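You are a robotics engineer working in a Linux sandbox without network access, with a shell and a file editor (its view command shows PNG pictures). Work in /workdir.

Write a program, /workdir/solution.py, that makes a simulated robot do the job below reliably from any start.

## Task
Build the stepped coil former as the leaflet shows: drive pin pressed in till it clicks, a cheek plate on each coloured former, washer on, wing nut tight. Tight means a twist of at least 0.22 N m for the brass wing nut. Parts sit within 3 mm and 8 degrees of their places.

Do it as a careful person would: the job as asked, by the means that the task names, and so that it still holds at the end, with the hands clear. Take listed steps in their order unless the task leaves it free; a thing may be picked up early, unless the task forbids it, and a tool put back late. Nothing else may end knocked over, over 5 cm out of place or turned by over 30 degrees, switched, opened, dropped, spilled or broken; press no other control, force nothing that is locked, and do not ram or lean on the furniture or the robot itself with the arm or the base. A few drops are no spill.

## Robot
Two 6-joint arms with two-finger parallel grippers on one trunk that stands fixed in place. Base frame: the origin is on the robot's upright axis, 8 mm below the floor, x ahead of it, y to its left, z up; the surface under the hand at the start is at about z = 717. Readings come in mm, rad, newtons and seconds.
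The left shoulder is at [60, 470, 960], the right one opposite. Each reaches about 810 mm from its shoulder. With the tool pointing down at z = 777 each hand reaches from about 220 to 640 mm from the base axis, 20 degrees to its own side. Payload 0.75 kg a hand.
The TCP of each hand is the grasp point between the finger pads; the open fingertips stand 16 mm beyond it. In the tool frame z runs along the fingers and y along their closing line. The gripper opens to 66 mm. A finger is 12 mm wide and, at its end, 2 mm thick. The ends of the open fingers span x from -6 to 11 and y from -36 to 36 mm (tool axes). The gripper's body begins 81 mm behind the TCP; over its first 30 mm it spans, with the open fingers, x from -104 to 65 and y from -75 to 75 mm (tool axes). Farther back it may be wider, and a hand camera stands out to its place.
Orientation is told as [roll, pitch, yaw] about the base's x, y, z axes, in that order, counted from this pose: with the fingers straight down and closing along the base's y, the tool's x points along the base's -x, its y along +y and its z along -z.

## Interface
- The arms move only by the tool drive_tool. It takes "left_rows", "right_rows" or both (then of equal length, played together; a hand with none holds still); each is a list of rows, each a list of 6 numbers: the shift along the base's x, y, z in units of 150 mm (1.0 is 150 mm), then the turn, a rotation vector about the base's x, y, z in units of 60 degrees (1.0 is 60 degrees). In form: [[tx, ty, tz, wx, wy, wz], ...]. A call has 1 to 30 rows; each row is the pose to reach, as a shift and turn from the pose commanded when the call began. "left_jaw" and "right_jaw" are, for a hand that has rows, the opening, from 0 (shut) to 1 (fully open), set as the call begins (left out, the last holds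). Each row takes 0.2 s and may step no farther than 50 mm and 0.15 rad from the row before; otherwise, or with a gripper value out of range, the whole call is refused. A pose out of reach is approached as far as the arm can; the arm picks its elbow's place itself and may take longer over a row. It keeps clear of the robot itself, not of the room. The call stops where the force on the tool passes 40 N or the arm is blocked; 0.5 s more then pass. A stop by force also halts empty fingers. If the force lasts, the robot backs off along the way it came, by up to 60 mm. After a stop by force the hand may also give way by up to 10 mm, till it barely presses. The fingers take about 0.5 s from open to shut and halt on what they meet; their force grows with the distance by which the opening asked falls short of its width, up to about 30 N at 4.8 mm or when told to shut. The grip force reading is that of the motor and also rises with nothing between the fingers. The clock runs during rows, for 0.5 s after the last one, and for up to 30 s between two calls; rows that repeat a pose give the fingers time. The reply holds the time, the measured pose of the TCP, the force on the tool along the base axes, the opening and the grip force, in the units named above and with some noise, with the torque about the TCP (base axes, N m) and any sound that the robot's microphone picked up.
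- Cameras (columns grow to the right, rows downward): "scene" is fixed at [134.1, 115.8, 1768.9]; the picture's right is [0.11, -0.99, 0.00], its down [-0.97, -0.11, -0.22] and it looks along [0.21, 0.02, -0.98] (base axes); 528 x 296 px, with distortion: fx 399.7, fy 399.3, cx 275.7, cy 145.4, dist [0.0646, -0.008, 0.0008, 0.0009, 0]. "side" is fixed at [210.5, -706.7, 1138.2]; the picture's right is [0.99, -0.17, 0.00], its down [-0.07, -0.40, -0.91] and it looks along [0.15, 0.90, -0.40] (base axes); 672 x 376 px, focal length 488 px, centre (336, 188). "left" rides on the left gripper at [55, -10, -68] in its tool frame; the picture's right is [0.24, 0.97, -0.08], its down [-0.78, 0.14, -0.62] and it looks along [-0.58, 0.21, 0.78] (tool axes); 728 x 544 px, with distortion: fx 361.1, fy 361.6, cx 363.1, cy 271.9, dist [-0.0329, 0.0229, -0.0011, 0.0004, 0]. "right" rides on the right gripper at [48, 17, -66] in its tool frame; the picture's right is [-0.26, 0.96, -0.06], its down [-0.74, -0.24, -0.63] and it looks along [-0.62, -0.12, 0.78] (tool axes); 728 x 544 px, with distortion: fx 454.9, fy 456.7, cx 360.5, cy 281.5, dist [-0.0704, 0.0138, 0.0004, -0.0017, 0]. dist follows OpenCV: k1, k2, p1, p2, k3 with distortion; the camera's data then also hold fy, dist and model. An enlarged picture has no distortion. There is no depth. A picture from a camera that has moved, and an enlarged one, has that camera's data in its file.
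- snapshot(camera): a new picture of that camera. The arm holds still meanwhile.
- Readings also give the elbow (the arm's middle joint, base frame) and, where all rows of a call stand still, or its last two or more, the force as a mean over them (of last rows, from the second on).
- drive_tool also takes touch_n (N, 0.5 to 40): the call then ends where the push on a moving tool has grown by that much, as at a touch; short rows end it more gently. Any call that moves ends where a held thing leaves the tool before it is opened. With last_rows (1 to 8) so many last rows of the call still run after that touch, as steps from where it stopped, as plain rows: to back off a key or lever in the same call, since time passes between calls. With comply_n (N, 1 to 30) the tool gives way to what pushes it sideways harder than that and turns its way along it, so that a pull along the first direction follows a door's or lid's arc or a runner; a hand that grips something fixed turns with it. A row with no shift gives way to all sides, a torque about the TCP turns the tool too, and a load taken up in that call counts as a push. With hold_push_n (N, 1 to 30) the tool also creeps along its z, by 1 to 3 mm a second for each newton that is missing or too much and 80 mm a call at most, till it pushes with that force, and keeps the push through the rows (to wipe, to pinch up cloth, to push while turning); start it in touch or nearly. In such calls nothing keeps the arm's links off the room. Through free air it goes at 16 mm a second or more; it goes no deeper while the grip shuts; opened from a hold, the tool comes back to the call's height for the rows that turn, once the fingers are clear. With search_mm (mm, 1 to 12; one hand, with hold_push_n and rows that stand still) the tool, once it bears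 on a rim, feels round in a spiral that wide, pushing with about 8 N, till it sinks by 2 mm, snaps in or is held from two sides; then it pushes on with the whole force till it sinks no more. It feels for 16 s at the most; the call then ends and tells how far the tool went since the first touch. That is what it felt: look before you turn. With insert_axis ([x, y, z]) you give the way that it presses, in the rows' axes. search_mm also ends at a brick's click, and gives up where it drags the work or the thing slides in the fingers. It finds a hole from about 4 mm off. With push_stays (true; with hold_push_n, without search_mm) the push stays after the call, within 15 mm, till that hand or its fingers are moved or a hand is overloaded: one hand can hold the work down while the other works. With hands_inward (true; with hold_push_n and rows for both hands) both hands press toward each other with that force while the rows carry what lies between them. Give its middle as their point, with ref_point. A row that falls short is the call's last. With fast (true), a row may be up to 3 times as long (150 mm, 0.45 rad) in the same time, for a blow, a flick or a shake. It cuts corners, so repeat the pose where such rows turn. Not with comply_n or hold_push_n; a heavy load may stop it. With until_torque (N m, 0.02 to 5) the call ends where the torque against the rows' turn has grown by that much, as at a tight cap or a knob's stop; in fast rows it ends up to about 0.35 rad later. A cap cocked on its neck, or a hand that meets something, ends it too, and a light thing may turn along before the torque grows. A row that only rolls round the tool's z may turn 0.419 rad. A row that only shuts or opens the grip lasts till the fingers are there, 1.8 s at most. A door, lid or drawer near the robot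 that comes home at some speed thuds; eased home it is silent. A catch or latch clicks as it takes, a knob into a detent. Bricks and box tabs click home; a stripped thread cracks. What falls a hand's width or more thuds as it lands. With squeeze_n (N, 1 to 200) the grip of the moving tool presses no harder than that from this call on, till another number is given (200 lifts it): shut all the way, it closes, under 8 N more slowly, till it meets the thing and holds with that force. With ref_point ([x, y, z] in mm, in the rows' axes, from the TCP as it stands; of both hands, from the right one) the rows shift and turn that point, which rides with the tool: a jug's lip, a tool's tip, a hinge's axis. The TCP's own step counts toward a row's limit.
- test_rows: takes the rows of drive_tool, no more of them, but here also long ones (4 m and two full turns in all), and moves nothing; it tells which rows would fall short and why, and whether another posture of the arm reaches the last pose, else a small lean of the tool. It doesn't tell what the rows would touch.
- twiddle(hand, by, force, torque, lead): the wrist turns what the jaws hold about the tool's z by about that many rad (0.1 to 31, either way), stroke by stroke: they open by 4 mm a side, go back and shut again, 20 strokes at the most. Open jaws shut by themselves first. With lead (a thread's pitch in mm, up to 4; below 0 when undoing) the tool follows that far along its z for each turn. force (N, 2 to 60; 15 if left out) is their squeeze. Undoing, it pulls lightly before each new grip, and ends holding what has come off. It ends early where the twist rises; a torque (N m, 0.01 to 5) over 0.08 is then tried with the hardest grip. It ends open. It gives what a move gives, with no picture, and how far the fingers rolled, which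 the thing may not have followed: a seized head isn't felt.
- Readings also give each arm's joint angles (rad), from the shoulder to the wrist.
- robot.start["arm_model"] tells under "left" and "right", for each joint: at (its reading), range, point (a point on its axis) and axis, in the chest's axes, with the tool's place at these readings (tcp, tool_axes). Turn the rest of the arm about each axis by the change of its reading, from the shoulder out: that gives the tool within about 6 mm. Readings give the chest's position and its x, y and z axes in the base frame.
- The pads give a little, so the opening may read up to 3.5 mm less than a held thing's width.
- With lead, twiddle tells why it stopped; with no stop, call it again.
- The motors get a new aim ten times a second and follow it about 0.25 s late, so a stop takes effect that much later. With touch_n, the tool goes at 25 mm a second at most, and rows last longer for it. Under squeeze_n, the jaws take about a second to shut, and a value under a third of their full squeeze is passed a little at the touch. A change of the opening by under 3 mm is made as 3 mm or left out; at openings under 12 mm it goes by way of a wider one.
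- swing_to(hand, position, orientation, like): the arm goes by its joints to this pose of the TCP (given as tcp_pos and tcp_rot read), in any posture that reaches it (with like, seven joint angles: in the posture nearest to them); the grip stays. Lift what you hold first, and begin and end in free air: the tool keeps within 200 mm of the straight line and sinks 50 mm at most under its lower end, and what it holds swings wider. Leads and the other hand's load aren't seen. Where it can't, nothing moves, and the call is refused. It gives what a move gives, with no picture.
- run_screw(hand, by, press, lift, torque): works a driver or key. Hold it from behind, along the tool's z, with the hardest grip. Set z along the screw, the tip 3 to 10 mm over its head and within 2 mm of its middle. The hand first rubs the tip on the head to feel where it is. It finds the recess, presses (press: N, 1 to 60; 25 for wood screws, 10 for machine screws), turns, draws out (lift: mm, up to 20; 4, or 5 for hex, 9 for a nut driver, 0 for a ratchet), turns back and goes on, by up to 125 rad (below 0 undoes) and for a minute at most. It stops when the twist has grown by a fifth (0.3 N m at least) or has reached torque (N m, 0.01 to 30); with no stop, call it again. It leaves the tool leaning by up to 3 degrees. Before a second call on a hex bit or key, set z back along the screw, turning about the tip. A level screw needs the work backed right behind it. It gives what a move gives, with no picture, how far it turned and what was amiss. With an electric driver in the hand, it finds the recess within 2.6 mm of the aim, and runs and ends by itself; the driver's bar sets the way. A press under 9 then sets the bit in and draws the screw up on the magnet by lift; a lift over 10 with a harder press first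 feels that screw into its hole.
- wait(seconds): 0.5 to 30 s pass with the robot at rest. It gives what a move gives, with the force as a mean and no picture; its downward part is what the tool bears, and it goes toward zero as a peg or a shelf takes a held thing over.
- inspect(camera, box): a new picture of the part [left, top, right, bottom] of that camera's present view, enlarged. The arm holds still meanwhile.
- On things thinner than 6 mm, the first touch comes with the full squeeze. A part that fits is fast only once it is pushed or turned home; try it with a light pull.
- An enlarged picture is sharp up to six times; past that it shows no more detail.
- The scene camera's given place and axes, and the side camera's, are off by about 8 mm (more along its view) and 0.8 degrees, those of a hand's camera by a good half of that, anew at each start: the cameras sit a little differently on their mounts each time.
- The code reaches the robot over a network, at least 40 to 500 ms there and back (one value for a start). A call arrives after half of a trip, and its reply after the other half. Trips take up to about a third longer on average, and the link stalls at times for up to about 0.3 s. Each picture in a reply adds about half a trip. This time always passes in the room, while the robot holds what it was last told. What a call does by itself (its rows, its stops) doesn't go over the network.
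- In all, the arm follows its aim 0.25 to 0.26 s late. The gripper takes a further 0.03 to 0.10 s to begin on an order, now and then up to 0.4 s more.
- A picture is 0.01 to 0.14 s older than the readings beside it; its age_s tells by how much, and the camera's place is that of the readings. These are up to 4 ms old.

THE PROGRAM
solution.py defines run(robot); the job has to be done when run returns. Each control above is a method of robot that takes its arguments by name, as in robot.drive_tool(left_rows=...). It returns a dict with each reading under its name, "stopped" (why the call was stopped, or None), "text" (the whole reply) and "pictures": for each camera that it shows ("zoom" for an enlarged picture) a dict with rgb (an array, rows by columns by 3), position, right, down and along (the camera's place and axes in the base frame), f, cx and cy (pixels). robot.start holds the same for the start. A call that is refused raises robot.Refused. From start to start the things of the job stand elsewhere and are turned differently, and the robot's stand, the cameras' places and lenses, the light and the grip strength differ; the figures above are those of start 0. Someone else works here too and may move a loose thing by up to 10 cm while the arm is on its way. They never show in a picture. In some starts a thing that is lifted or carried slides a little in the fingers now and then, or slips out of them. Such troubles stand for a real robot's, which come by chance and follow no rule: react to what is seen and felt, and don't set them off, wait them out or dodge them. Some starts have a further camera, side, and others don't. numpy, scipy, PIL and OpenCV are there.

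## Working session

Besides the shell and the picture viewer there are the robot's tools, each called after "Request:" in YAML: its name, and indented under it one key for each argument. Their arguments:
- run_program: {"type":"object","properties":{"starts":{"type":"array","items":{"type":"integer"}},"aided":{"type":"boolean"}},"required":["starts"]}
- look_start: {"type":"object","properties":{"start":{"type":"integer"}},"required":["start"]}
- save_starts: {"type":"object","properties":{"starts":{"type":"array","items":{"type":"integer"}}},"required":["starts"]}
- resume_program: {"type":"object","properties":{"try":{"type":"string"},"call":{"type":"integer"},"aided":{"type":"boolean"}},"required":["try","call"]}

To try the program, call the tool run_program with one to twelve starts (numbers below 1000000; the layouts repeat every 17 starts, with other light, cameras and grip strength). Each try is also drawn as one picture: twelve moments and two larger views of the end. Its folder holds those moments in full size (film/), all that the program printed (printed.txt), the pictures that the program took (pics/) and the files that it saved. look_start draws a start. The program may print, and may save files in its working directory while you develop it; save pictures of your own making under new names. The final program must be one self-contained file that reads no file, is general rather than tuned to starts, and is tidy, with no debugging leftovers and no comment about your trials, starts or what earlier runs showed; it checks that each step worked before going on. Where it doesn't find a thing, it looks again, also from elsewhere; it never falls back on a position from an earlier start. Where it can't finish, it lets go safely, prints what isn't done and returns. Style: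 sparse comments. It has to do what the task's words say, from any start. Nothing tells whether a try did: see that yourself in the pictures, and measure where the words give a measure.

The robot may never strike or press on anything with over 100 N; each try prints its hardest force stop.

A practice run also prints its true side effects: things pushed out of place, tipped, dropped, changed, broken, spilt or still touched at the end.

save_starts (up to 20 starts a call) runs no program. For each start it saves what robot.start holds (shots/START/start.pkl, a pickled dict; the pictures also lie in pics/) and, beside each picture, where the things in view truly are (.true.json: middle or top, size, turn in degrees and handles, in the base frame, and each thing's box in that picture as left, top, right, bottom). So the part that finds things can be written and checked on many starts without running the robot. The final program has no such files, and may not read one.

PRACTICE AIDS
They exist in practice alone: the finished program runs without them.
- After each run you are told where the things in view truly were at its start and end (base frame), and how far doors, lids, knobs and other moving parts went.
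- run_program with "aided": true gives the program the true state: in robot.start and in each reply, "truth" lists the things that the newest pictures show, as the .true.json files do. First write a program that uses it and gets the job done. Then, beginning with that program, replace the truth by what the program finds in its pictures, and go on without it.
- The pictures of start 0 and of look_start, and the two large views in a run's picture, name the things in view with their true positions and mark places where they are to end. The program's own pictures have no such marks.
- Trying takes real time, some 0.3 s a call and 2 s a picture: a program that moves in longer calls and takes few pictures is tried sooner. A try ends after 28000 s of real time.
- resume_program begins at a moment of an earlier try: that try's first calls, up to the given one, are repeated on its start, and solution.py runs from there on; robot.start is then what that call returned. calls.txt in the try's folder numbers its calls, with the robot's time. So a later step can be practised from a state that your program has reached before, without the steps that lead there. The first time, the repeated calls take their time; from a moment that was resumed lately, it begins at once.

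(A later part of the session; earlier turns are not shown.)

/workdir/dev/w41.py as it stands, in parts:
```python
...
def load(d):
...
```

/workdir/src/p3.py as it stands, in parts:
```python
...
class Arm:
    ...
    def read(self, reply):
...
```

View /workdir/v/leaflets_check.png

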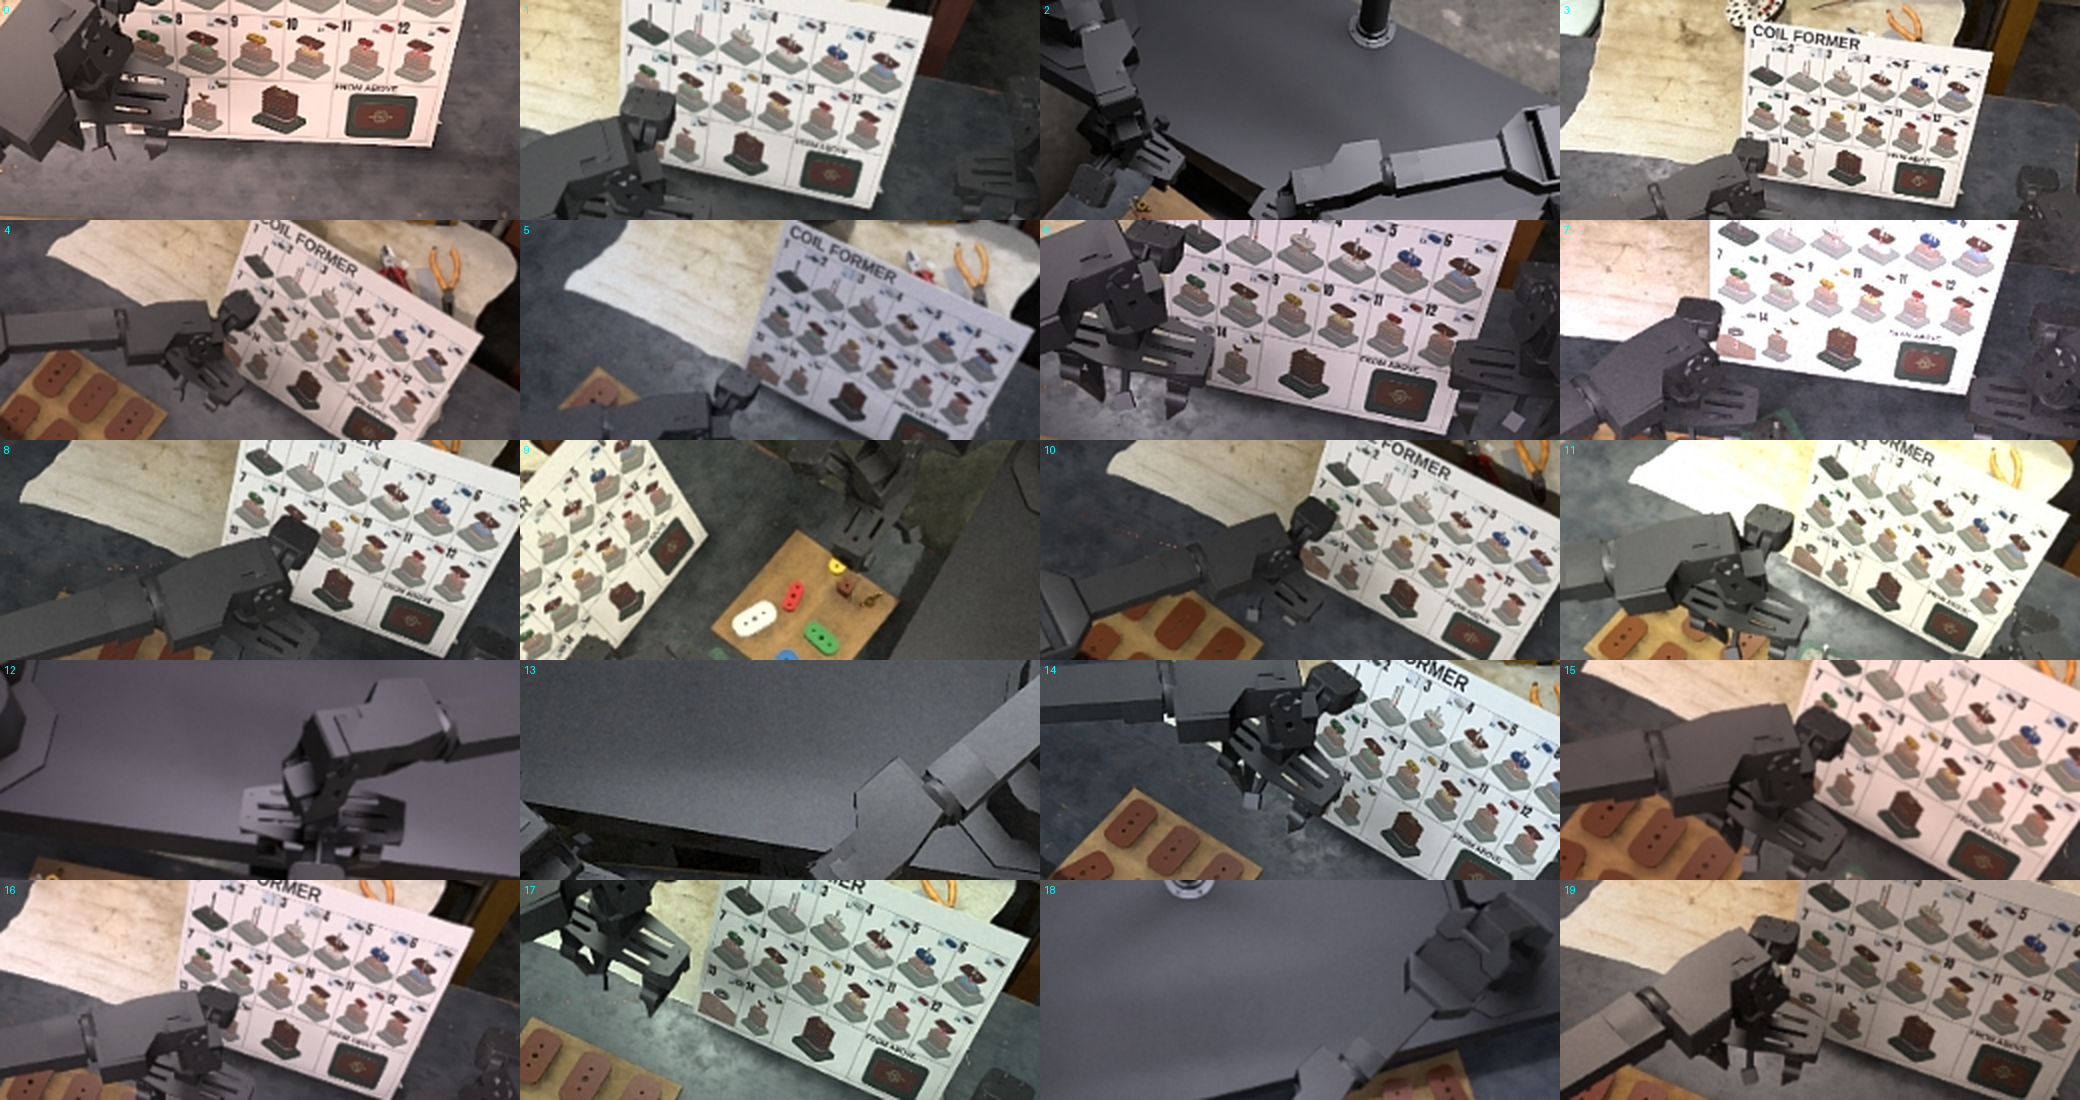

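Request:
run_program:
  starts: [71,73,74,76,85,87,90,92,94,98]

```text
start 71: the program ran to its end; ended at 1381 s after 712 calls; force stops 0; side effects: none; picture: runs/066_start71/film.png
truly, at the start (base frame, mm): mandrel foot middle [456.0, 36.0, 760.0], turned 29.0 degrees; white former middle [458.0, -105.0, 713.0], turned 93.0 degrees; brown cheek plate middle [384.0, 385.0, 717.0], turned 6.0 degrees; blue former middle [329.0, -148.0, 713.0], turned 102.0 degrees; brown cheek plate middle [393.0, 298.0, 717.0], turned 6.0 degrees; green former middle [335.0, -234.0, 713.0], turned -56.0 degrees; brown cheek plate middle [402.0, 212.0, 717.0], turned 6.0 degrees; yellow former middle [423.0, -352.0, 713.0], turned -18.0 degrees; brown cheek plate middle [269.0, 379.0, 717.0], turned -19.0 degrees; red former middle [436.0, -287.0, 713.0], turned -53.0 degrees; brown cheek plate middle [280.0, 287.0, 717.0], turned -1.0 degrees; wide washer middle [286.0, 200.0, 717.0], turned 110.0 degrees; drive pin middle [335.0, -322.0, 752.0], turned -173.0 degrees; brass wing nut middle [359.0, -373.0, 711.0], turned -90.0 degrees; former board middle [381.0, -227.0, 714.0], turned -87.0 degrees; cheek board middle [335.0, 292.0, 708.0], turned -84.0 degrees
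truly, at the end (base frame, mm): mandrel foot middle [335.0, 1.0, 760.0], turned 48.0 degrees; white former middle [335.0, 1.0, 734.0], turned 48.0 degrees; brown cheek plate middle [335.0, 1.0, 802.0], turned -132.0 degrees; blue former middle [335.0, 1.0, 749.0], turned 48.0 degrees; brown cheek plate middle [335.0, 1.0, 772.0], turned -132.0 degrees; green former middle [335.0, 1.0, 765.0], turned 48.0 degrees; brown cheek plate middle [335.0, 1.0, 742.0], turned -132.0 degrees; yellow former middle [335.0, 1.0, 780.0], turned 48.0 degrees; brown cheek plate middle [335.0, 1.0, 787.0], turned -132.0 degrees; red former middle [335.0, 1.0, 795.0], turned 48.0 degrees; brown cheek plate middle [335.0, 1.0, 757.0], turned -132.0 degrees; wide washer middle [335.0, 1.0, 806.0], turned 58.0 degrees; drive pin middle [347.0, 15.0, 760.0], turned -162.0 degrees; brass wing nut middle [335.0, 1.0, 818.0], turned -147.0 degrees; cheek board middle [335.0, 292.0, 708.0], turned -84.0 degrees; former board middle [381.0, -227.0, 714.0], turned -87.0 degrees

start 73: the program ran to its end; ended at 1546 s after 785 calls; force stops 0; side effects: none; picture: runs/066_start73/film.png
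truly, at the start (base frame, mm): mandrel foot middle [514.0, 4.0, 765.0], turned -131.0 degrees; white former middle [368.0, -150.0, 716.0], turned 132.0 degrees; brown cheek plate middle [464.0, 365.0, 721.0], turned -9.0 degrees; blue former middle [495.0, -154.0, 716.0], turned -123.0 degrees; brown cheek plate middle [451.0, 281.0, 721.0], turned -9.0 degrees; green former middle [340.0, -239.0, 716.0], turned -71.0 degrees; brown cheek plate middle [438.0, 197.0, 721.0], turned -9.0 degrees; yellow former middle [455.0, -334.0, 716.0], turned 37.0 degrees; brown cheek plate middle [343.0, 384.0, 721.0], turned -9.0 degrees; red former middle [468.0, -242.0, 716.0], turned 3.0 degrees; brown cheek plate middle [326.0, 302.0, 721.0], turned -161.0 degrees; wide washer middle [317.0, 217.0, 720.0], turned -80.0 degrees; drive pin middle [369.0, -295.0, 757.0], turned 99.0 degrees; brass wing nut middle [370.0, -355.0, 721.0], turned 1.0 degrees; former board middle [407.0, -235.0, 717.0], turned -96.0 degrees; cheek board middle [391.0, 290.0, 711.0], turned -99.0 degrees
truly, at the end (base frame, mm): mandrel foot middle [348.0, -1.0, 765.0], turned -136.0 degrees; white former middle [348.0, -1.0, 738.0], turned 44.0 degrees; brown cheek plate middle [348.0, -1.0, 793.0], turned 44.0 degrees; blue former middle [348.0, -1.0, 754.0], turned -136.0 degrees; brown cheek plate middle [348.0, -1.0, 762.0], turned 44.0 degrees; green former middle [348.0, -1.0, 770.0], turned -136.0 degrees; brown cheek plate middle [348.0, -1.0, 746.0], turned 44.0 degrees; yellow former middle [348.0, -1.0, 786.0], turned 43.0 degrees; brown cheek plate middle [348.0, -1.0, 809.0], turned 45.0 degrees; red former middle [348.0, -1.0, 801.0], turned 43.0 degrees; brown cheek plate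 middle [348.0, -1.0, 778.0], turned 44.0 degrees; wide washer middle [348.0, -1.0, 813.0], turned -59.0 degrees; drive pin middle [334.0, -15.0, 766.0], turned 120.0 degrees; brass wing nut middle [348.0, -1.0, 825.0], turned -172.0 degrees; cheek board middle [391.0, 290.0, 711.0], turned -99.0 degrees; former board middle [407.0, -234.0, 717.0], turned -96.0 degrees

start 74: the program ran to its end; ended at 1612 s after 824 calls; force stops 0; side effects: none; picture: runs/066_start74/film.png
truly, at the start (base frame, mm): mandrel foot middle [357.0, 19.0, 771.0], turned -92.0 degrees; white former middle [299.0, -100.0, 724.0], turned 89.0 degrees; brown cheek plate middle [360.0, 350.0, 728.0], turned -1.0 degrees; blue former middle [382.0, -117.0, 724.0], turned -115.0 degrees; brown cheek plate middle [358.0, 256.0, 728.0], turned -1.0 degrees; green former middle [258.0, -235.0, 724.0], turned -119.0 degrees; brown cheek plate middle [357.0, 162.0, 728.0], turned -1.0 degrees; yellow former middle [267.0, -380.0, 721.0], turned -90.0 degrees; brown cheek plate middle [240.0, 349.0, 728.0], turned -14.0 degrees; red former middle [341.0, -245.0, 724.0], turned -161.0 degrees; brown cheek plate middle [240.0, 261.0, 728.0], turned 175.0 degrees; wide washer middle [236.0, 163.0, 727.0], turned -92.0 degrees; drive pin middle [235.0, -319.0, 764.0], turned 154.0 degrees; brass wing nut middle [352.0, -182.0, 729.0], turned -27.0 degrees; former board middle [302.0, -231.0, 725.0], turned -98.0 degrees; cheek board middle [298.0, 257.0, 718.0], turned -91.0 degrees
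truly, at the end (base frame, mm): mandrel foot middle [357.0, 19.0, 771.0], turned -93.0 degrees; white former middle [357.0, 19.0, 745.0], turned -93.0 degrees; brown cheek plate middle [357.0, 19.0, 800.0], turned -93.0 degrees; blue former middle [357.0, 19.0, 761.0], turned 87.0 degrees; brown cheek plate middle [357.0, 19.0, 769.0], turned -93.0 degrees; green former middle [357.0, 19.0, 776.0], turned 87.0 degrees; brown cheek plate middle [357.0, 19.0, 753.0], turned -93.0 degrees; yellow former middle [357.0, 19.0, 792.0], turned 87.0 degrees; brown cheek plate middle [357.0, 19.0, 815.0], turned 86.0 degrees; red former middle [357.0, 19.0, 808.0], turned 87.0 degrees; brown cheek plate middle [357.0, 19.0, 784.0], turned -93.0 degrees; wide washer middle [357.0, 19.0, 819.0], turned 34.0 degrees; drive pin middle [356.0, -1.0, 772.0], turned 35.0 degrees; brass wing nut middle [357.0, 19.0, 831.0], turned 128.0 degrees; cheek board middle [298.0, 257.0, 718.0], turned -91.0 degrees; former board middle [302.0, -231.0, 725.0], turned -98.0 degrees

start 76: the program ran to its end; ended at 1749 s after 883 calls; force stops 0; side effects: none; picture: runs/066_start76/film.png
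truly, at the start (base frame, mm): mandrel foot middle [358.0, 235.0, 772.0], turned -12.0 degrees; white former middle [390.0, 89.0, 725.0], turned 101.0 degrees; brown cheek plate middle [366.0, 571.0, 729.0], turned 5.0 degrees; blue former middle [313.0, 36.0, 725.0], turned -178.0 degrees; brown cheek plate middle [373.0, 477.0, 729.0], turned 5.0 degrees; green former middle [336.0, -38.0, 725.0], turned -143.0 degrees; brown cheek plate middle [381.0, 383.0, 729.0], turned 5.0 degrees; yellow former middle [417.0, -12.0, 725.0], turned -31.0 degrees; brown cheek plate middle [251.0, 565.0, 729.0], turned 13.0 degrees; red former middle [363.0, -147.0, 725.0], turned -12.0 degrees; brown cheek plate middle [255.0, 465.0, 729.0], turned 11.0 degrees; wide washer middle [264.0, 374.0, 728.0], turned -87.0 degrees; drive pin middle [364.0, -115.0, 765.0], turned 65.0 degrees; brass wing nut middle [309.0, -102.0, 730.0], turned -75.0 degrees; former board middle [385.0, -28.0, 726.0], turned -85.0 degrees; cheek board middle [315.0, 473.0, 719.0], turned -85.0 degrees
truly, at the end (base frame, mm): mandrel foot middle [358.0, 235.0, 772.0], turned -12.0 degrees; white former middle [358.0, 234.0, 746.0], turned 168.0 degrees; brown cheek plate middle [358.0, 234.0, 800.0], turned -12.0 degrees; blue former middle [358.0, 234.0, 762.0], turned 167.0 degrees; brown cheek plate middle [359.0, 234.0, 770.0], turned -13.0 degrees; green former middle [358.0, 235.0, 777.0], turned -13.0 degrees; brown cheek plate middle [358.0, 234.0, 754.0], turned -13.0 degrees; yellow former middle [358.0, 234.0, 793.0], turned 168.0 degrees; brown cheek plate middle [359.0, 235.0, 816.0], turned -13.0 degrees; red former middle [358.0, 234.0, 808.0], turned -13.0 degrees; brown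 cheek plate middle [358.0, 234.0, 785.0], turned -12.0 degrees; wide washer middle [358.0, 235.0, 819.0], turned -116.0 degrees; drive pin middle [377.0, 231.0, 773.0], turned -121.0 degrees; brass wing nut middle [358.0, 235.0, 831.0], turned 10.0 degrees; cheek board middle [315.0, 473.0, 719.0], turned -85.0 degrees; copper wire middle [583.0, 628.0, 720.0]

start 85: the program ran to its end; ended at 3149 s after 1355 calls; force stops 9, the hardest at 52 N; side effects: none; picture: runs/066_start85/film.png
truly, at the start (base frame, mm): mandrel foot middle [371.0, 133.0, 777.0], turned 21.0 degrees; white former middle [279.0, 23.0, 731.0], turned -151.0 degrees; brown cheek plate middle [357.0, 507.0, 737.0], turned 4.0 degrees; blue former middle [382.0, 17.0, 731.0], turned -143.0 degrees; brown cheek plate middle [364.0, 417.0, 737.0], turned 4.0 degrees; green former middle [308.0, -109.0, 731.0], turned -61.0 degrees; brown cheek plate middle [371.0, 326.0, 737.0], turned 4.0 degrees; yellow former middle [305.0, -230.0, 723.0], turned -146.0 degrees; brown cheek plate middle [228.0, 499.0, 737.0], turned 12.0 degrees; red former middle [362.0, -98.0, 731.0], turned 142.0 degrees; brown cheek plate middle [241.0, 407.0, 737.0], turned -176.0 degrees; wide washer middle [248.0, 317.0, 736.0], turned 92.0 degrees; drive pin middle [305.0, -175.0, 770.0], turned 123.0 degrees; brass wing nut middle [249.0, -136.0, 736.0], turned 75.0 degrees; former board middle [337.0, -76.0, 732.0], turned -92.0 degrees; cheek board middle [303.0, 412.0, 726.0], turned -86.0 degrees
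truly, at the end (base frame, mm): mandrel foot middle [305.0, 130.0, 777.0], turned 40.0 degrees; white former middle [305.0, 130.0, 752.0], turned -140.0 degrees; brown cheek plate middle [305.0, 130.0, 820.0], turned -137.0 degrees; blue former middle [305.0, 131.0, 767.0], turned -139.0 degrees; brown cheek plate middle [305.0, 131.0, 790.0], turned -139.0 degrees; green former middle [305.0, 131.0, 782.0], turned 41.0 degrees; brown cheek plate middle [305.0, 131.0, 759.0], turned -139.0 degrees; yellow former middle [305.0, 130.0, 797.0], turned 43.0 degrees; brown cheek plate middle [305.0, 130.0, 805.0], turned 43.0 degrees; red former middle [305.0, 130.0, 813.0], turned 44.0 degrees; brown cheek plate middle [305.0, 131.0, 775.0], turned -139.0 degrees; wide washer middle [305.0, 130.0, 824.0], turned 54.0 degrees; drive pin middle [319.0, 143.0, 778.0], turned 14.0 degrees; brass wing nut middle [305.0, 130.0, 835.0], turned -76.0 degrees; cheek board middle [303.0, 412.0, 726.0], turned -86.0 degrees; copper wire middle [563.0, 565.0, 726.0]

start 87: the program ran to its end; ended at 1874 s after 857 calls; force stops 0; side effects: none; picture: runs/066_start87/film.png
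truly, at the start (base frame, mm): mandrel foot middle [431.0, 135.0, 766.0], turned -161.0 degrees; white former middle [309.0, -35.0, 721.0], turned -101.0 degrees; brown cheek plate middle [435.0, 495.0, 726.0], turned -8.0 degrees; blue former middle [425.0, -35.0, 721.0], turned 23.0 degrees; brown cheek plate middle [423.0, 411.0, 726.0], turned -8.0 degrees; green former middle [322.0, -131.0, 721.0], turned 87.0 degrees; brown cheek plate middle [411.0, 327.0, 726.0], turned -8.0 degrees; yellow former middle [360.0, -225.0, 721.0], turned -3.0 degrees; brown cheek plate middle [317.0, 515.0, 726.0], turned -5.0 degrees; red former middle [379.0, -111.0, 721.0], turned -122.0 degrees; brown cheek plate middle [304.0, 431.0, 726.0], turned 157.0 degrees; wide washer middle [293.0, 342.0, 726.0], turned -89.0 degrees; drive pin middle [308.0, -202.0, 759.0], turned 127.0 degrees; brass wing nut middle [280.0, -209.0, 725.0], turned 79.0 degrees; former board middle [344.0, -108.0, 722.0], turned -97.0 degrees; cheek board middle [365.0, 419.0, 716.0], turned -98.0 degrees
truly, at the end (base frame, mm): mandrel foot middle [302.0, 96.0, 766.0], turned -137.0 degrees; white former middle [302.0, 96.0, 741.0], turned -137.0 degrees; brown cheek plate middle [302.0, 95.0, 808.0], turned -139.0 degrees; blue former middle [302.0, 95.0, 756.0], turned 43.0 degrees; brown cheek plate middle [301.0, 96.0, 778.0], turned -137.0 degrees; green former middle [302.0, 96.0, 771.0], turned -137.0 degrees; brown cheek plate middle [302.0, 96.0, 749.0], turned -137.0 degrees; yellow former middle [301.0, 96.0, 786.0], turned -137.0 degrees; brown cheek plate middle [301.0, 96.0, 793.0], turned -137.0 degrees; red former middle [302.0, 95.0, 801.0], turned 42.0 degrees; brown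 cheek plate middle [302.0, 96.0, 764.0], turned 43.0 degrees; wide washer middle [302.0, 96.0, 811.0], turned -144.0 degrees; drive pin middle [288.0, 83.0, 766.0], turned -70.0 degrees; brass wing nut middle [302.0, 96.0, 823.0], turned -145.0 degrees; cheek board middle [365.0, 419.0, 716.0], turned -98.0 degrees; copper wire middle [665.0, 484.0, 716.0]

start 90: the program ran to its end; ended at 1616 s after 806 calls; force stops 0; side effects: none; picture: runs/066_start90/film.png
truly, at the start (base frame, mm): mandrel foot middle [514.0, 4.0, 765.0], turned -131.0 degrees; white former middle [368.0, -149.0, 716.0], turned 132.0 degrees; brown cheek plate middle [464.0, 365.0, 721.0], turned -9.0 degrees; blue former middle [495.0, -154.0, 716.0], turned -123.0 degrees; brown cheek plate middle [451.0, 281.0, 721.0], turned -9.0 degrees; green former middle [340.0, -239.0, 716.0], turned -71.0 degrees; brown cheek plate middle [438.0, 197.0, 721.0], turned -9.0 degrees; yellow former middle [456.0, -334.0, 716.0], turned 37.0 degrees; brown cheek plate middle [343.0, 384.0, 721.0], turned -9.0 degrees; red former middle [468.0, -241.0, 716.0], turned 3.0 degrees; brown cheek plate middle [326.0, 302.0, 721.0], turned -161.0 degrees; wide washer middle [317.0, 217.0, 720.0], turned -80.0 degrees; drive pin middle [369.0, -295.0, 757.0], turned 99.0 degrees; brass wing nut middle [370.0, -355.0, 721.0], turned 1.0 degrees; former board middle [407.0, -234.0, 717.0], turned -96.0 degrees; cheek board middle [391.0, 291.0, 711.0], turned -99.0 degrees
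truly, at the end (base frame, mm): mandrel foot middle [352.0, 4.0, 765.0], turned -131.0 degrees; white former middle [352.0, 4.0, 738.0], turned 49.0 degrees; brown cheek plate middle [352.0, 4.0, 793.0], turned 48.0 degrees; blue former middle [352.0, 4.0, 754.0], turned -132.0 degrees; brown cheek plate middle [352.0, 3.0, 762.0], turned 48.0 degrees; green former middle [352.0, 4.0, 770.0], turned -132.0 degrees; brown cheek plate middle [352.0, 3.0, 746.0], turned -133.0 degrees; yellow former middle [352.0, 3.0, 786.0], turned 47.0 degrees; brown cheek plate middle [352.0, 4.0, 809.0], turned 48.0 degrees; red former middle [352.0, 4.0, 801.0], turned 47.0 degrees; brown cheek plate middle [352.0, 4.0, 778.0], turned -132.0 degrees; wide washer middle [352.0, 4.0, 813.0], turned -87.0 degrees; drive pin middle [339.0, -11.0, 765.0], turned 103.0 degrees; brass wing nut middle [352.0, 4.0, 825.0], turned -176.0 degrees; cheek board middle [391.0, 291.0, 711.0], turned -99.0 degrees; former board middle [407.0, -234.0, 717.0], turned -96.0 degrees

start 92: the program ran to its end; ended at 1558 s after 774 calls; force stops 0; side effects: none; picture: runs/066_start92/film.png
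truly, at the start (base frame, mm): mandrel foot middle [488.0, 38.0, 772.0], turned 30.0 degrees; white former middle [425.0, -136.0, 724.0], turned 170.0 degrees; brown cheek plate middle [466.0, 355.0, 730.0], turned -5.0 degrees; blue former middle [304.0, -89.0, 724.0], turned -37.0 degrees; brown cheek plate middle [458.0, 266.0, 730.0], turned -5.0 degrees; green former middle [323.0, -362.0, 716.0], turned 171.0 degrees; brown cheek plate middle [450.0, 177.0, 730.0], turned -5.0 degrees; yellow former middle [337.0, -225.0, 724.0], turned -152.0 degrees; brown cheek plate middle [349.0, 362.0, 730.0], turned 155.0 degrees; red former middle [422.0, -223.0, 724.0], turned 113.0 degrees; brown cheek plate middle [337.0, 280.0, 730.0], turned 174.0 degrees; wide washer middle [329.0, 188.0, 729.0], turned 114.0 degrees; drive pin middle [333.0, -263.0, 764.0], turned -62.0 degrees; brass wing nut middle [251.0, -279.0, 729.0], turned -67.0 degrees; cheek board middle [399.0, 272.0, 719.0], turned -95.0 degrees; former board middle [357.0, -197.0, 725.0], turned -95.0 degrees
truly, at the end (base frame, mm): mandrel foot middle [339.0, 12.0, 772.0], turned 76.0 degrees; white former middle [340.0, 12.0, 746.0], turned 76.0 degrees; brown cheek plate middle [340.0, 11.0, 816.0], turned -104.0 degrees; blue former middle [339.0, 11.0, 761.0], turned -104.0 degrees; brown cheek plate middle [340.0, 12.0, 785.0], turned -104.0 degrees; green former middle [340.0, 12.0, 777.0], turned -104.0 degrees; brown cheek plate middle [340.0, 11.0, 753.0], turned -104.0 degrees; yellow former middle [340.0, 12.0, 793.0], turned 75.0 degrees; brown cheek plate middle [339.0, 12.0, 800.0], turned 75.0 degrees; red former middle [339.0, 11.0, 808.0], turned -105.0 degrees; brown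 cheek plate middle [339.0, 11.0, 769.0], turned 76.0 degrees; wide washer middle [340.0, 12.0, 819.0], turned 70.0 degrees; drive pin middle [344.0, 31.0, 772.0], turned 179.0 degrees; brass wing nut middle [339.0, 12.0, 832.0], turned -163.0 degrees; cheek board middle [399.0, 272.0, 719.0], turned -95.0 degrees; former board middle [357.0, -197.0, 725.0], turned -95.0 degrees

start 94: the program ran to its end; ended at 1508 s after 836 calls; force stops 0; side effects: none; picture: runs/066_start94/film.png
truly, at the start (base frame, mm): mandrel foot middle [435.0, 139.0, 764.0], turned 73.0 degrees; white former middle [429.0, -15.0, 717.0], turned -117.0 degrees; brown cheek plate middle [459.0, 524.0, 721.0], turned -12.0 degrees; blue former middle [318.0, 35.0, 717.0], turned -25.0 degrees; brown cheek plate middle [442.0, 442.0, 721.0], turned -12.0 degrees; green former middle [302.0, -44.0, 717.0], turned -13.0 degrees; brown cheek plate middle [425.0, 360.0, 721.0], turned -12.0 degrees; yellow former middle [346.0, -204.0, 717.0], turned 83.0 degrees; brown cheek plate middle [346.0, 548.0, 721.0], turned -12.0 degrees; red former middle [389.0, -91.0, 717.0], turned 96.0 degrees; brown cheek plate middle [329.0, 463.0, 721.0], turned 168.0 degrees; wide washer middle [309.0, 380.0, 721.0], turned -87.0 degrees; drive pin middle [292.0, -139.0, 757.0], turned 37.0 degrees; brass wing nut middle [259.0, -156.0, 722.0], turned 62.0 degrees; former board middle [353.0, -73.0, 718.0], turned -98.0 degrees; cheek board middle [385.0, 454.0, 711.0], turned -102.0 degrees
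truly, at the end (base frame, mm): mandrel foot middle [435.0, 139.0, 764.0], turned 72.0 degrees; white former middle [435.0, 138.0, 738.0], turned 72.0 degrees; brown cheek plate middle [434.0, 139.0, 793.0], turned -107.0 degrees; blue former middle [435.0, 139.0, 754.0], turned -108.0 degrees; brown cheek plate middle [435.0, 139.0, 762.0], turned -108.0 degrees; green former middle [435.0, 139.0, 769.0], turned 72.0 degrees; brown cheek plate middle [435.0, 139.0, 746.0], turned -108.0 degrees; yellow former middle [435.0, 139.0, 785.0], turned -108.0 degrees; brown cheek plate middle [434.0, 139.0, 808.0], turned -108.0 degrees; red former middle [434.0, 139.0, 801.0], turned -107.0 degrees; brown cheek plate middle [435.0, 139.0, 777.0], turned 72.0 degrees; wide washer middle [434.0, 139.0, 812.0], turned -116.0 degrees; drive pin middle [440.0, 157.0, 765.0], turned -51.0 degrees; brass wing nut middle [435.0, 139.0, 824.0], turned 172.0 degrees; cheek board middle [385.0, 454.0, 711.0], turned -102.0 degrees; copper wire middle [675.0, 514.0, 711.0]

start 98: the program ran to its end; ended at 1594 s after 811 calls; force stops 0; side effects: none; picture: runs/066_start98/film.png
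truly, at the start (base frame, mm): mandrel foot middle [371.0, 163.0, 775.0], turned 122.0 degrees; white former middle [327.0, 18.0, 728.0], turned -153.0 degrees; brown cheek plate middle [339.0, 535.0, 732.0], turned 5.0 degrees; blue former middle [449.0, 24.0, 728.0], turned -180.0 degrees; brown cheek plate middle [346.0, 450.0, 732.0], turned 5.0 degrees; green former middle [399.0, -210.0, 725.0], turned -161.0 degrees; brown cheek plate middle [353.0, 366.0, 732.0], turned 5.0 degrees; yellow former middle [412.0, -137.0, 728.0], turned 107.0 degrees; brown cheek plate middle [224.0, 527.0, 732.0], turned 12.0 degrees; red former middle [410.0, -78.0, 728.0], turned 179.0 degrees; brown cheek plate middle [231.0, 440.0, 732.0], turned -10.0 degrees; wide washer middle [233.0, 356.0, 732.0], turned -95.0 degrees; drive pin middle [339.0, -171.0, 768.0], turned -96.0 degrees; brass wing nut middle [330.0, -66.0, 733.0], turned 79.0 degrees; former board middle [373.0, -61.0, 729.0], turned -91.0 degrees; cheek board middle [286.0, 446.0, 723.0], turned -85.0 degrees
truly, at the end (base frame, mm): mandrel foot middle [292.0, 151.0, 775.0], turned 150.0 degrees; white former middle [292.0, 151.0, 750.0], turned 150.0 degrees; brown cheek plate middle [292.0, 151.0, 819.0], turned -31.0 degrees; blue former middle [292.0, 151.0, 765.0], turned 150.0 degrees; brown cheek plate middle [292.0, 151.0, 788.0], turned -30.0 degrees; green former middle [292.0, 152.0, 780.0], turned 150.0 degrees; brown cheek plate middle [292.0, 151.0, 757.0], turned -30.0 degrees; yellow former middle [292.0, 151.0, 796.0], turned -31.0 degrees; brown cheek plate middle [292.0, 151.0, 803.0], turned -31.0 degrees; red former middle [292.0, 151.0, 811.0], turned -31.0 degrees; brown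 cheek plate middle [292.0, 152.0, 773.0], turned -30.0 degrees; wide washer middle [292.0, 151.0, 822.0], turned 4.0 degrees; drive pin middle [275.0, 161.0, 776.0], turned 52.0 degrees; brass wing nut middle [292.0, 151.0, 834.0], turned -91.0 degrees; cheek board middle [286.0, 446.0, 723.0], turned -85.0 degrees; copper wire middle [584.0, 590.0, 723.0]
```

```bash
cd /workdir; for d in runs/066_*; do echo "== $d: $(wc -c < $d/printed.txt) bytes: $(cat $d/printed.txt | head -5)"; done; ls runs/066_start85 runs/066_start85/film; ls runs/066_start85/pics | wc -l; head -5 runs/066_start85/calls.txt; grep -n -i -E 'stop|force' runs/066_start85/calls.txt | head -30
```

```text
== runs/066_start71: 0 bytes: 
== runs/066_start73: 0 bytes: 
== runs/066_start74: 0 bytes: 
== runs/066_start76: 0 bytes: 
== runs/066_start85: 0 bytes: 
== runs/066_start87: 0 bytes: 
== runs/066_start90: 0 bytes: 
== runs/066_start92: 0 bytes: 
== runs/066_start94: 0 bytes: 
== runs/066_start98: 0 bytes: 
runs/066_start85:
calls.txt
film
film.png
pics
printed.txt
solution.py

runs/066_start85/film:
00_0s.png
01_70s.png
02_164s.png
03_302s.png
04_482s.png
05_742s.png
06_1079s.png
07_1331s.png
08_1636s.png
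09_2124s.png
10_2635s.png
11_3149s.png
552
1 5.1 s drive_tool
2 8.2 s drive_tool
3 8.5 s inspect
4 13.8 s drive_tool
5 14.2 s inspect
```

View /workdir/runs/066_start85/film.png

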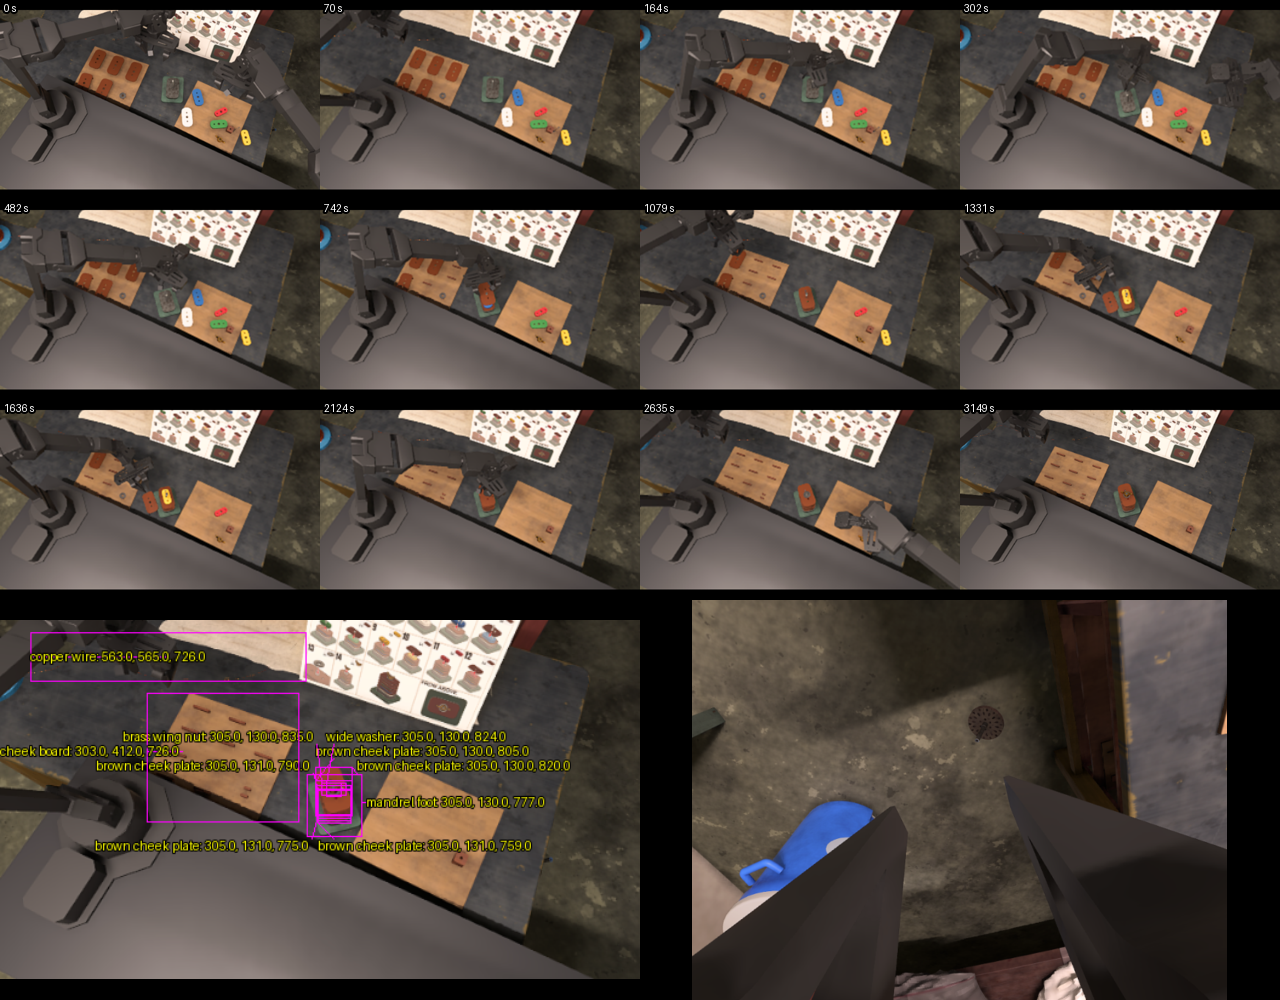

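```bash
cd /workdir && python3 - <<'E'
import re,glob,os,json
L=[l.split() for l in open('runs/066_start85/calls.txt')]
print(set(tuple(l[3:]) for l in L))
ps=sorted(glob.glob('runs/066_start85/pics/*.png'))
print(len(ps),[os.path.basename(p) for p in ps[:8]],[os.path.basename(p) for p in ps[-4:]])
print(open(ps[10].replace('.png','.json')).read()[:600])
ins=[l for l in L if l[3]=='inspect']
print(len(ins))
zs=[p for p in ps if 'zoom' in p]
for l,p in zip(ins,zs):
    j=json.load(open(p.replace('.png','.json')))
    if 1150<float(l[1]): print(l[0],l[1],os.path.basename(p),[round(x) for x in j['position']])
E
sed -n 1,30p dev/mont.py
```

```text
{('inspect',), ('drive_tool',), ('test_rows',)}
276 ['000_left.png', '000_right.png', '000_scene.png', '000_side.png', '004_zoom.png', '007_zoom.png', '010_zoom.png', '012_zoom.png'] ['978_zoom.png', '988_zoom.png', '994_zoom.png', '996_zoom.png']
{"position": [351.4, 89.0, 969.5], "right": [-0.2494, 0.9459, 0.2077], "down": [0.883, 0.134, 0.4498], "along": [0.3976, 0.2956, -0.8687], "f": 394.2, "cx": 371.2, "cy": 265.4, "age_s": 0.023}
272
512 1164.2 1326_zoom.png [356, 121, 923]
514 1166.4 1336_zoom.png [357, 124, 921]
524 1186.9 1346_zoom.png [356, 120, 922]
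529 1199.6 1357_zoom.png [356, 121, 921]
531 1202.4 1364_zoom.png [357, 124, 919]
538 1212.9 1372_zoom.png [354, 121, 918]
542 1225.2 137_zoom.png [397, -213, 1020]
544 1229.2 138_zoom.png [404, 146, 858]
546 1233.2 1398_zoom.png [354, 130, 918]
548 1242.9 1420_zoom.png [313, 176, 917]
550 1246.9 147_zoom.png [272, 129, 944]
552 1250.9 149_zoom.png [305, 180, 942]
556 1262.8 169_zoom.png [273, 128, 943]
558 1265.6 171_zoom.png [304, 180, 943]
573 1294.6 188_zoom.png [274, 128, 945]
575 1298.6 190_zoom.png [304, 180, 942]
577 1302.7 205_zoom.png [303, 183, 942]
579 1313.5 207_zoom.png [273, 128, 945]
581 1317.5 220_zoom.png [302, 184, 942]
583 1321.5 223_zoom.png [272, 129, 944]
587 1333.2 228_zoom.png [308, 60, 881]
589 1336.0 230_zoom.png [310, 57, 838]
603 1363.6 241_zoom.png [310, 57, 848]
605 1367.6 245_zoom.png [344, 142, 939]
607 1371.8 247_zoom.png [328, 172, 933]
609 1382.5 265_zoom.png [328, 171, 953]
611 1386.6 271_zoom.png [325, 301, 881]
613 1390.5 273_zoom.png [323, 302, 839]
617 1401.7 280_zoom.png [325, 300, 850]
619 1404.5 285_zoom.png [346, 140, 932]
634 1434.0 288_zoom.png [327, 170, 925]
636 1438.0 305_zoom.png [327, 172, 946]
638 1442.2 309_zoom.png [407, 56, 883]
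640 1452.6 311_zoom.png [405, 57, 836]
642 1456.7 317_zoom.png [406, 57, 845]
644 1460.7 321_zoom.png [345, 142, 938]
648 1472.4 323_zoom.png [327, 170, 933]
650 1475.2 341_zoom.png [328, 171, 953]
664 1503.2 347_zoom.png [216, 386, 891]
666 1507.2 349_zoom.png [214, 386, 851]
668 1511.5 358_zoom.png [217, 386, 859]
670 1522.0 362_zoom.png [271, 141, 941]
672 1526.0 364_zoom.png [296, 97, 936]
674 1530.1 379_zoom.png [295, 97, 958]
678 1540.9 387_zoom.png [328, -157, 889]
680 1543.7 389_zoom.png [327, -159, 844]
693 1570.2 401_zoom.png [256, 174, 1028]
695 1574.2 404_zoom.png [234, 126, 1022]
697 1578.4 406_zoom.png [254, 79, 1023]
699 1588.0 410_zoom.png [283, -144, 1038]
701 1592.1 412_zoom.png [266, -114, 1037]
703 1596.1 414_zoom.png [275, -83, 1037]
707 1607.7 421_zoom.png [330, -157, 888]
709 1610.5 423_zoom.png [330, -158, 843]
725 1640.6 436_zoom.png [291, 4, 840]
727 1644.6 448_zoom.png [291, -23, 881]
729 1648.8 450_zoom.png [291, -22, 834]
731 1659.6 458_zoom.png [292, -23, 842]
733 1663.6 463_zoom.png [344, 140, 939]
735 1667.7 465_zoom.png [326, 169, 932]
739 1679.5 481_zoom.png [328, 170, 952]
741 1682.3 486_zoom.png [318, 392, 884]
752 1706.3 488_zoom.png [317, 393, 840]
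754 1710.4 497_zoom.png [320, 392, 852]
756 1714.4 502_zoom.png [345, 141, 932]
758 1722.9 504_zoom.png [329, 170, 928]
760 1726.9 518_zoom.png [328, 172, 947]
762 1730.9 526_zoom.png [260, -251, 882]
766 1740.8 528_zoom.png [259, -253, 837]
768 1743.6 538_zoom.png [292, 6, 840]
777 1756.1 549_zoom.png [294, -22, 881]
781 1763.8 551_zoom.png [292, -20, 834]
783 1767.2 557_zoom.png [292, -21, 844]
792 1785.6 562_zoom.png [338, 154, 939]
798 1799.7 564_zoom.png [328, 171, 936]
800 1802.6 574_zoom.png [327, 172, 956]
810 1822.6 580_zoom.png [204, 476, 894]
821 1851.0 582_zoom.png [204, 474, 851]
825 1859.4 589_zoom.png [220, 476, 859]
827 1863.4 593_zoom.png [256, 78, 1021]
829 1867.6 595_zoom.png [235, 128, 1024]
831 1877.8 597_zoom.png [256, 174, 1026]
833 1881.9 599_zoom.png [231, 220, 1026]
835 1885.9 601_zoom.png [209, 171, 1022]
841 1901.7 603_zoom.png [231, 124, 1023]
843 1904.5 608_zoom.png [263, 202, 886]
855 1927.0 610_zoom.png [263, 200, 846]
866 1953.8 625_zoom.png [256, 78, 1021]
868 1956.7 627_zoom.png [236, 127, 1025]
877 1969.9 629_zoom.png [256, 175, 1026]
882 1984.9 631_zoom.png [225, 237, 1026]
884 1987.1 633_zoom.png [208, 189, 1021]
894 2010.6 635_zoom.png [228, 140, 1023]
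899 2022.9 640_zoom.png [263, 202, 886]
901 2025.7 642_zoom.png [264, 200, 846]
910 2038.7 656_zoom.png [255, 79, 1021]
915 2053.6 658_zoom.png [235, 126, 1025]
917 2056.0 660_zoom.png [255, 176, 1026]
927 2073.3 662_zoom.png [224, 237, 1026]
933 2088.8 664_zoom.png [206, 190, 1020]
935 2091.6 666_zoom.png [228, 141, 1023]
944 2104.7 671_zoom.png [264, 202, 885]
948 2115.4 673_zoom.png [262, 201, 845]
950 2117.6 688_zoom.png [255, 78, 1021]
962 2138.0 690_zoom.png [235, 127, 1025]
968 2152.7 692_zoom.png [256, 176, 1025]
970 2155.5 694_zoom.png [224, 238, 1027]
983 2190.1 696_zoom.png [206, 190, 1021]
985 2194.3 698_zoom.png [227, 143, 1022]
987 2198.3 702_zoom.png [262, 204, 887]
991 2224.2 704_zoom.png [264, 201, 845]
993 2228.2 719_zoom.png [255, 79, 1022]
995 2232.2 721_zoom.png [235, 126, 1025]
1003 2261.5 723_zoom.png [255, 175, 1026]
1005 2264.3 725_zoom.png [225, 238, 1026]
1017 2299.4 727_zoom.png [206, 190, 1021]
1019 2303.4 729_zoom.png [228, 141, 1023]
1021 2307.5 733_zoom.png [262, 202, 884]
1025 2330.2 735_zoom.png [263, 200, 846]
1027 2334.4 749_zoom.png [255, 78, 1020]
1029 2338.4 751_zoom.png [235, 127, 1025]
1037 2361.0 753_zoom.png [256, 174, 1026]
1039 2363.8 755_zoom.png [223, 240, 1025]
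1052 2401.4 757_zoom.png [205, 191, 1021]
1054 2405.4 759_zoom.png [227, 142, 1024]
1056 2409.4 763_zoom.png [261, 203, 886]
1060 2432.2 765_zoom.png [263, 199, 846]
1062 2436.2 782_zoom.png [257, 78, 1022]
1064 2440.2 784_zoom.png [235, 127, 1025]
1072 2462.6 786_zoom.png [256, 175, 1025]
1074 2465.4 788_zoom.png [224, 240, 1026]
1086 2500.7 790_zoom.png [206, 190, 1020]
1088 2504.7 792_zoom.png [226, 143, 1023]
1090 2508.8 796_zoom.png [262, 202, 886]
1094 2532.6 798_zoom.png [263, 200, 846]
1096 2536.6 809_zoom.png [256, 79, 1020]
1098 2540.6 811_zoom.png [235, 127, 1025]
1106 2566.9 813_zoom.png [256, 175, 1026]
1108 2569.6 816_zoom.png [224, 238, 1026]
1120 2605.1 818_zoom.png [205, 190, 1021]
1122 2609.3 820_zoom.png [226, 141, 1023]
1124 2613.3 824_zoom.png [262, 203, 886]
1128 2636.9 826_zoom.png [263, 200, 846]
1130 2641.0 835_zoom.png [260, 206, 865]
1132 2645.0 839_zoom.png [242, 72, 950]
1140 2672.1 841_zoom.png [311, 111, 941]
1142 2674.9 850_zoom.png [311, 112, 962]
1155 2711.9 856_zoom.png [327, -60, 888]
1157 2715.8 858_zoom.png [327, -61, 843]
1159 2719.8 869_zoom.png [291, 5, 843]
1163 2746.0 880_zoom.png [292, -25, 878]
1165 2750.0 884_zoom.png [254, 78, 1021]
1167 2754.0 886_zoom.png [236, 127, 1024]
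1174 2782.8 888_zoom.png [255, 174, 1026]
1176 2785.6 890_zoom.png [295, 47, 1025]
1188 2814.1 892_zoom.png [237, 56, 1022]
1198 2840.7 894_zoom.png [254, 7, 1022]
1200 2843.5 900_zoom.png [326, -64, 887]
1208 2856.2 902_zoom.png [324, -63, 843]
1212 2868.2 915_zoom.png [292, 7, 844]
1214 2872.8 926_zoom.png [292, -23, 880]
1218 2880.6 928_zoom.png [293, -23, 835]
1225 2892.7 937_zoom.png [292, -23, 844]
1233 2906.5 942_zoom.png [336, 154, 936]
1242 2925.1 944_zoom.png [326, 170, 933]
1249 2941.4 954_zoom.png [327, 171, 952]
1258 2959.8 960_zoom.png [311, 484, 884]
1268 2979.4 962_zoom.png [310, 484, 840]
1278 2999.2 971_zoom.png [312, 484, 851]
1289 3020.1 976_zoom.png [345, 140, 934]
1296 3036.1 978_zoom.png [327, 170, 928]
1304 3053.7 988_zoom.png [328, 171, 947]
1329 3098.5 994_zoom.png [205, 287, 881]
1351 3136.2 996_zoom.png [204, 286, 840]
import sys, cv2, numpy as np
def mont(files, out, cols, scale=1.0, labels=None):
    ims=[cv2.imread(f) if isinstance(f,str) else f for f in files]
    ims=[cv2.resize(i,None,fx=scale,fy=scale,interpolation=cv2.INTER_AREA if scale<1 else cv2.INTER_CUBIC) for i in ims]
    h=max(i.shape[0] for i in ims); w=max(i.shape[1] for i in ims)
    rows=(len(ims)+cols-1)//cols
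    M=np.zeros((rows*h,cols*w,3),np.uint8)
    for k,i in enumerate(ims):
        r,c=divmod(k,cols); M[r*h:r*h+i.shape[0],c*w:c*w+i.shape[1]]=i
        lab=labels[k] if labels else (files[k] if isinstance(files[k],str) else str(k))
        cv2.putText(M,lab[-32:],(c*w+3,r*h+14),0,0.45,(0,255,255),1)
    cv2.imwrite(out,M)
if __name__=='__main__':
    mont(sys.argv[4:],sys.argv[1],int(sys.argv[2]),float(sys.argv[3]))
```

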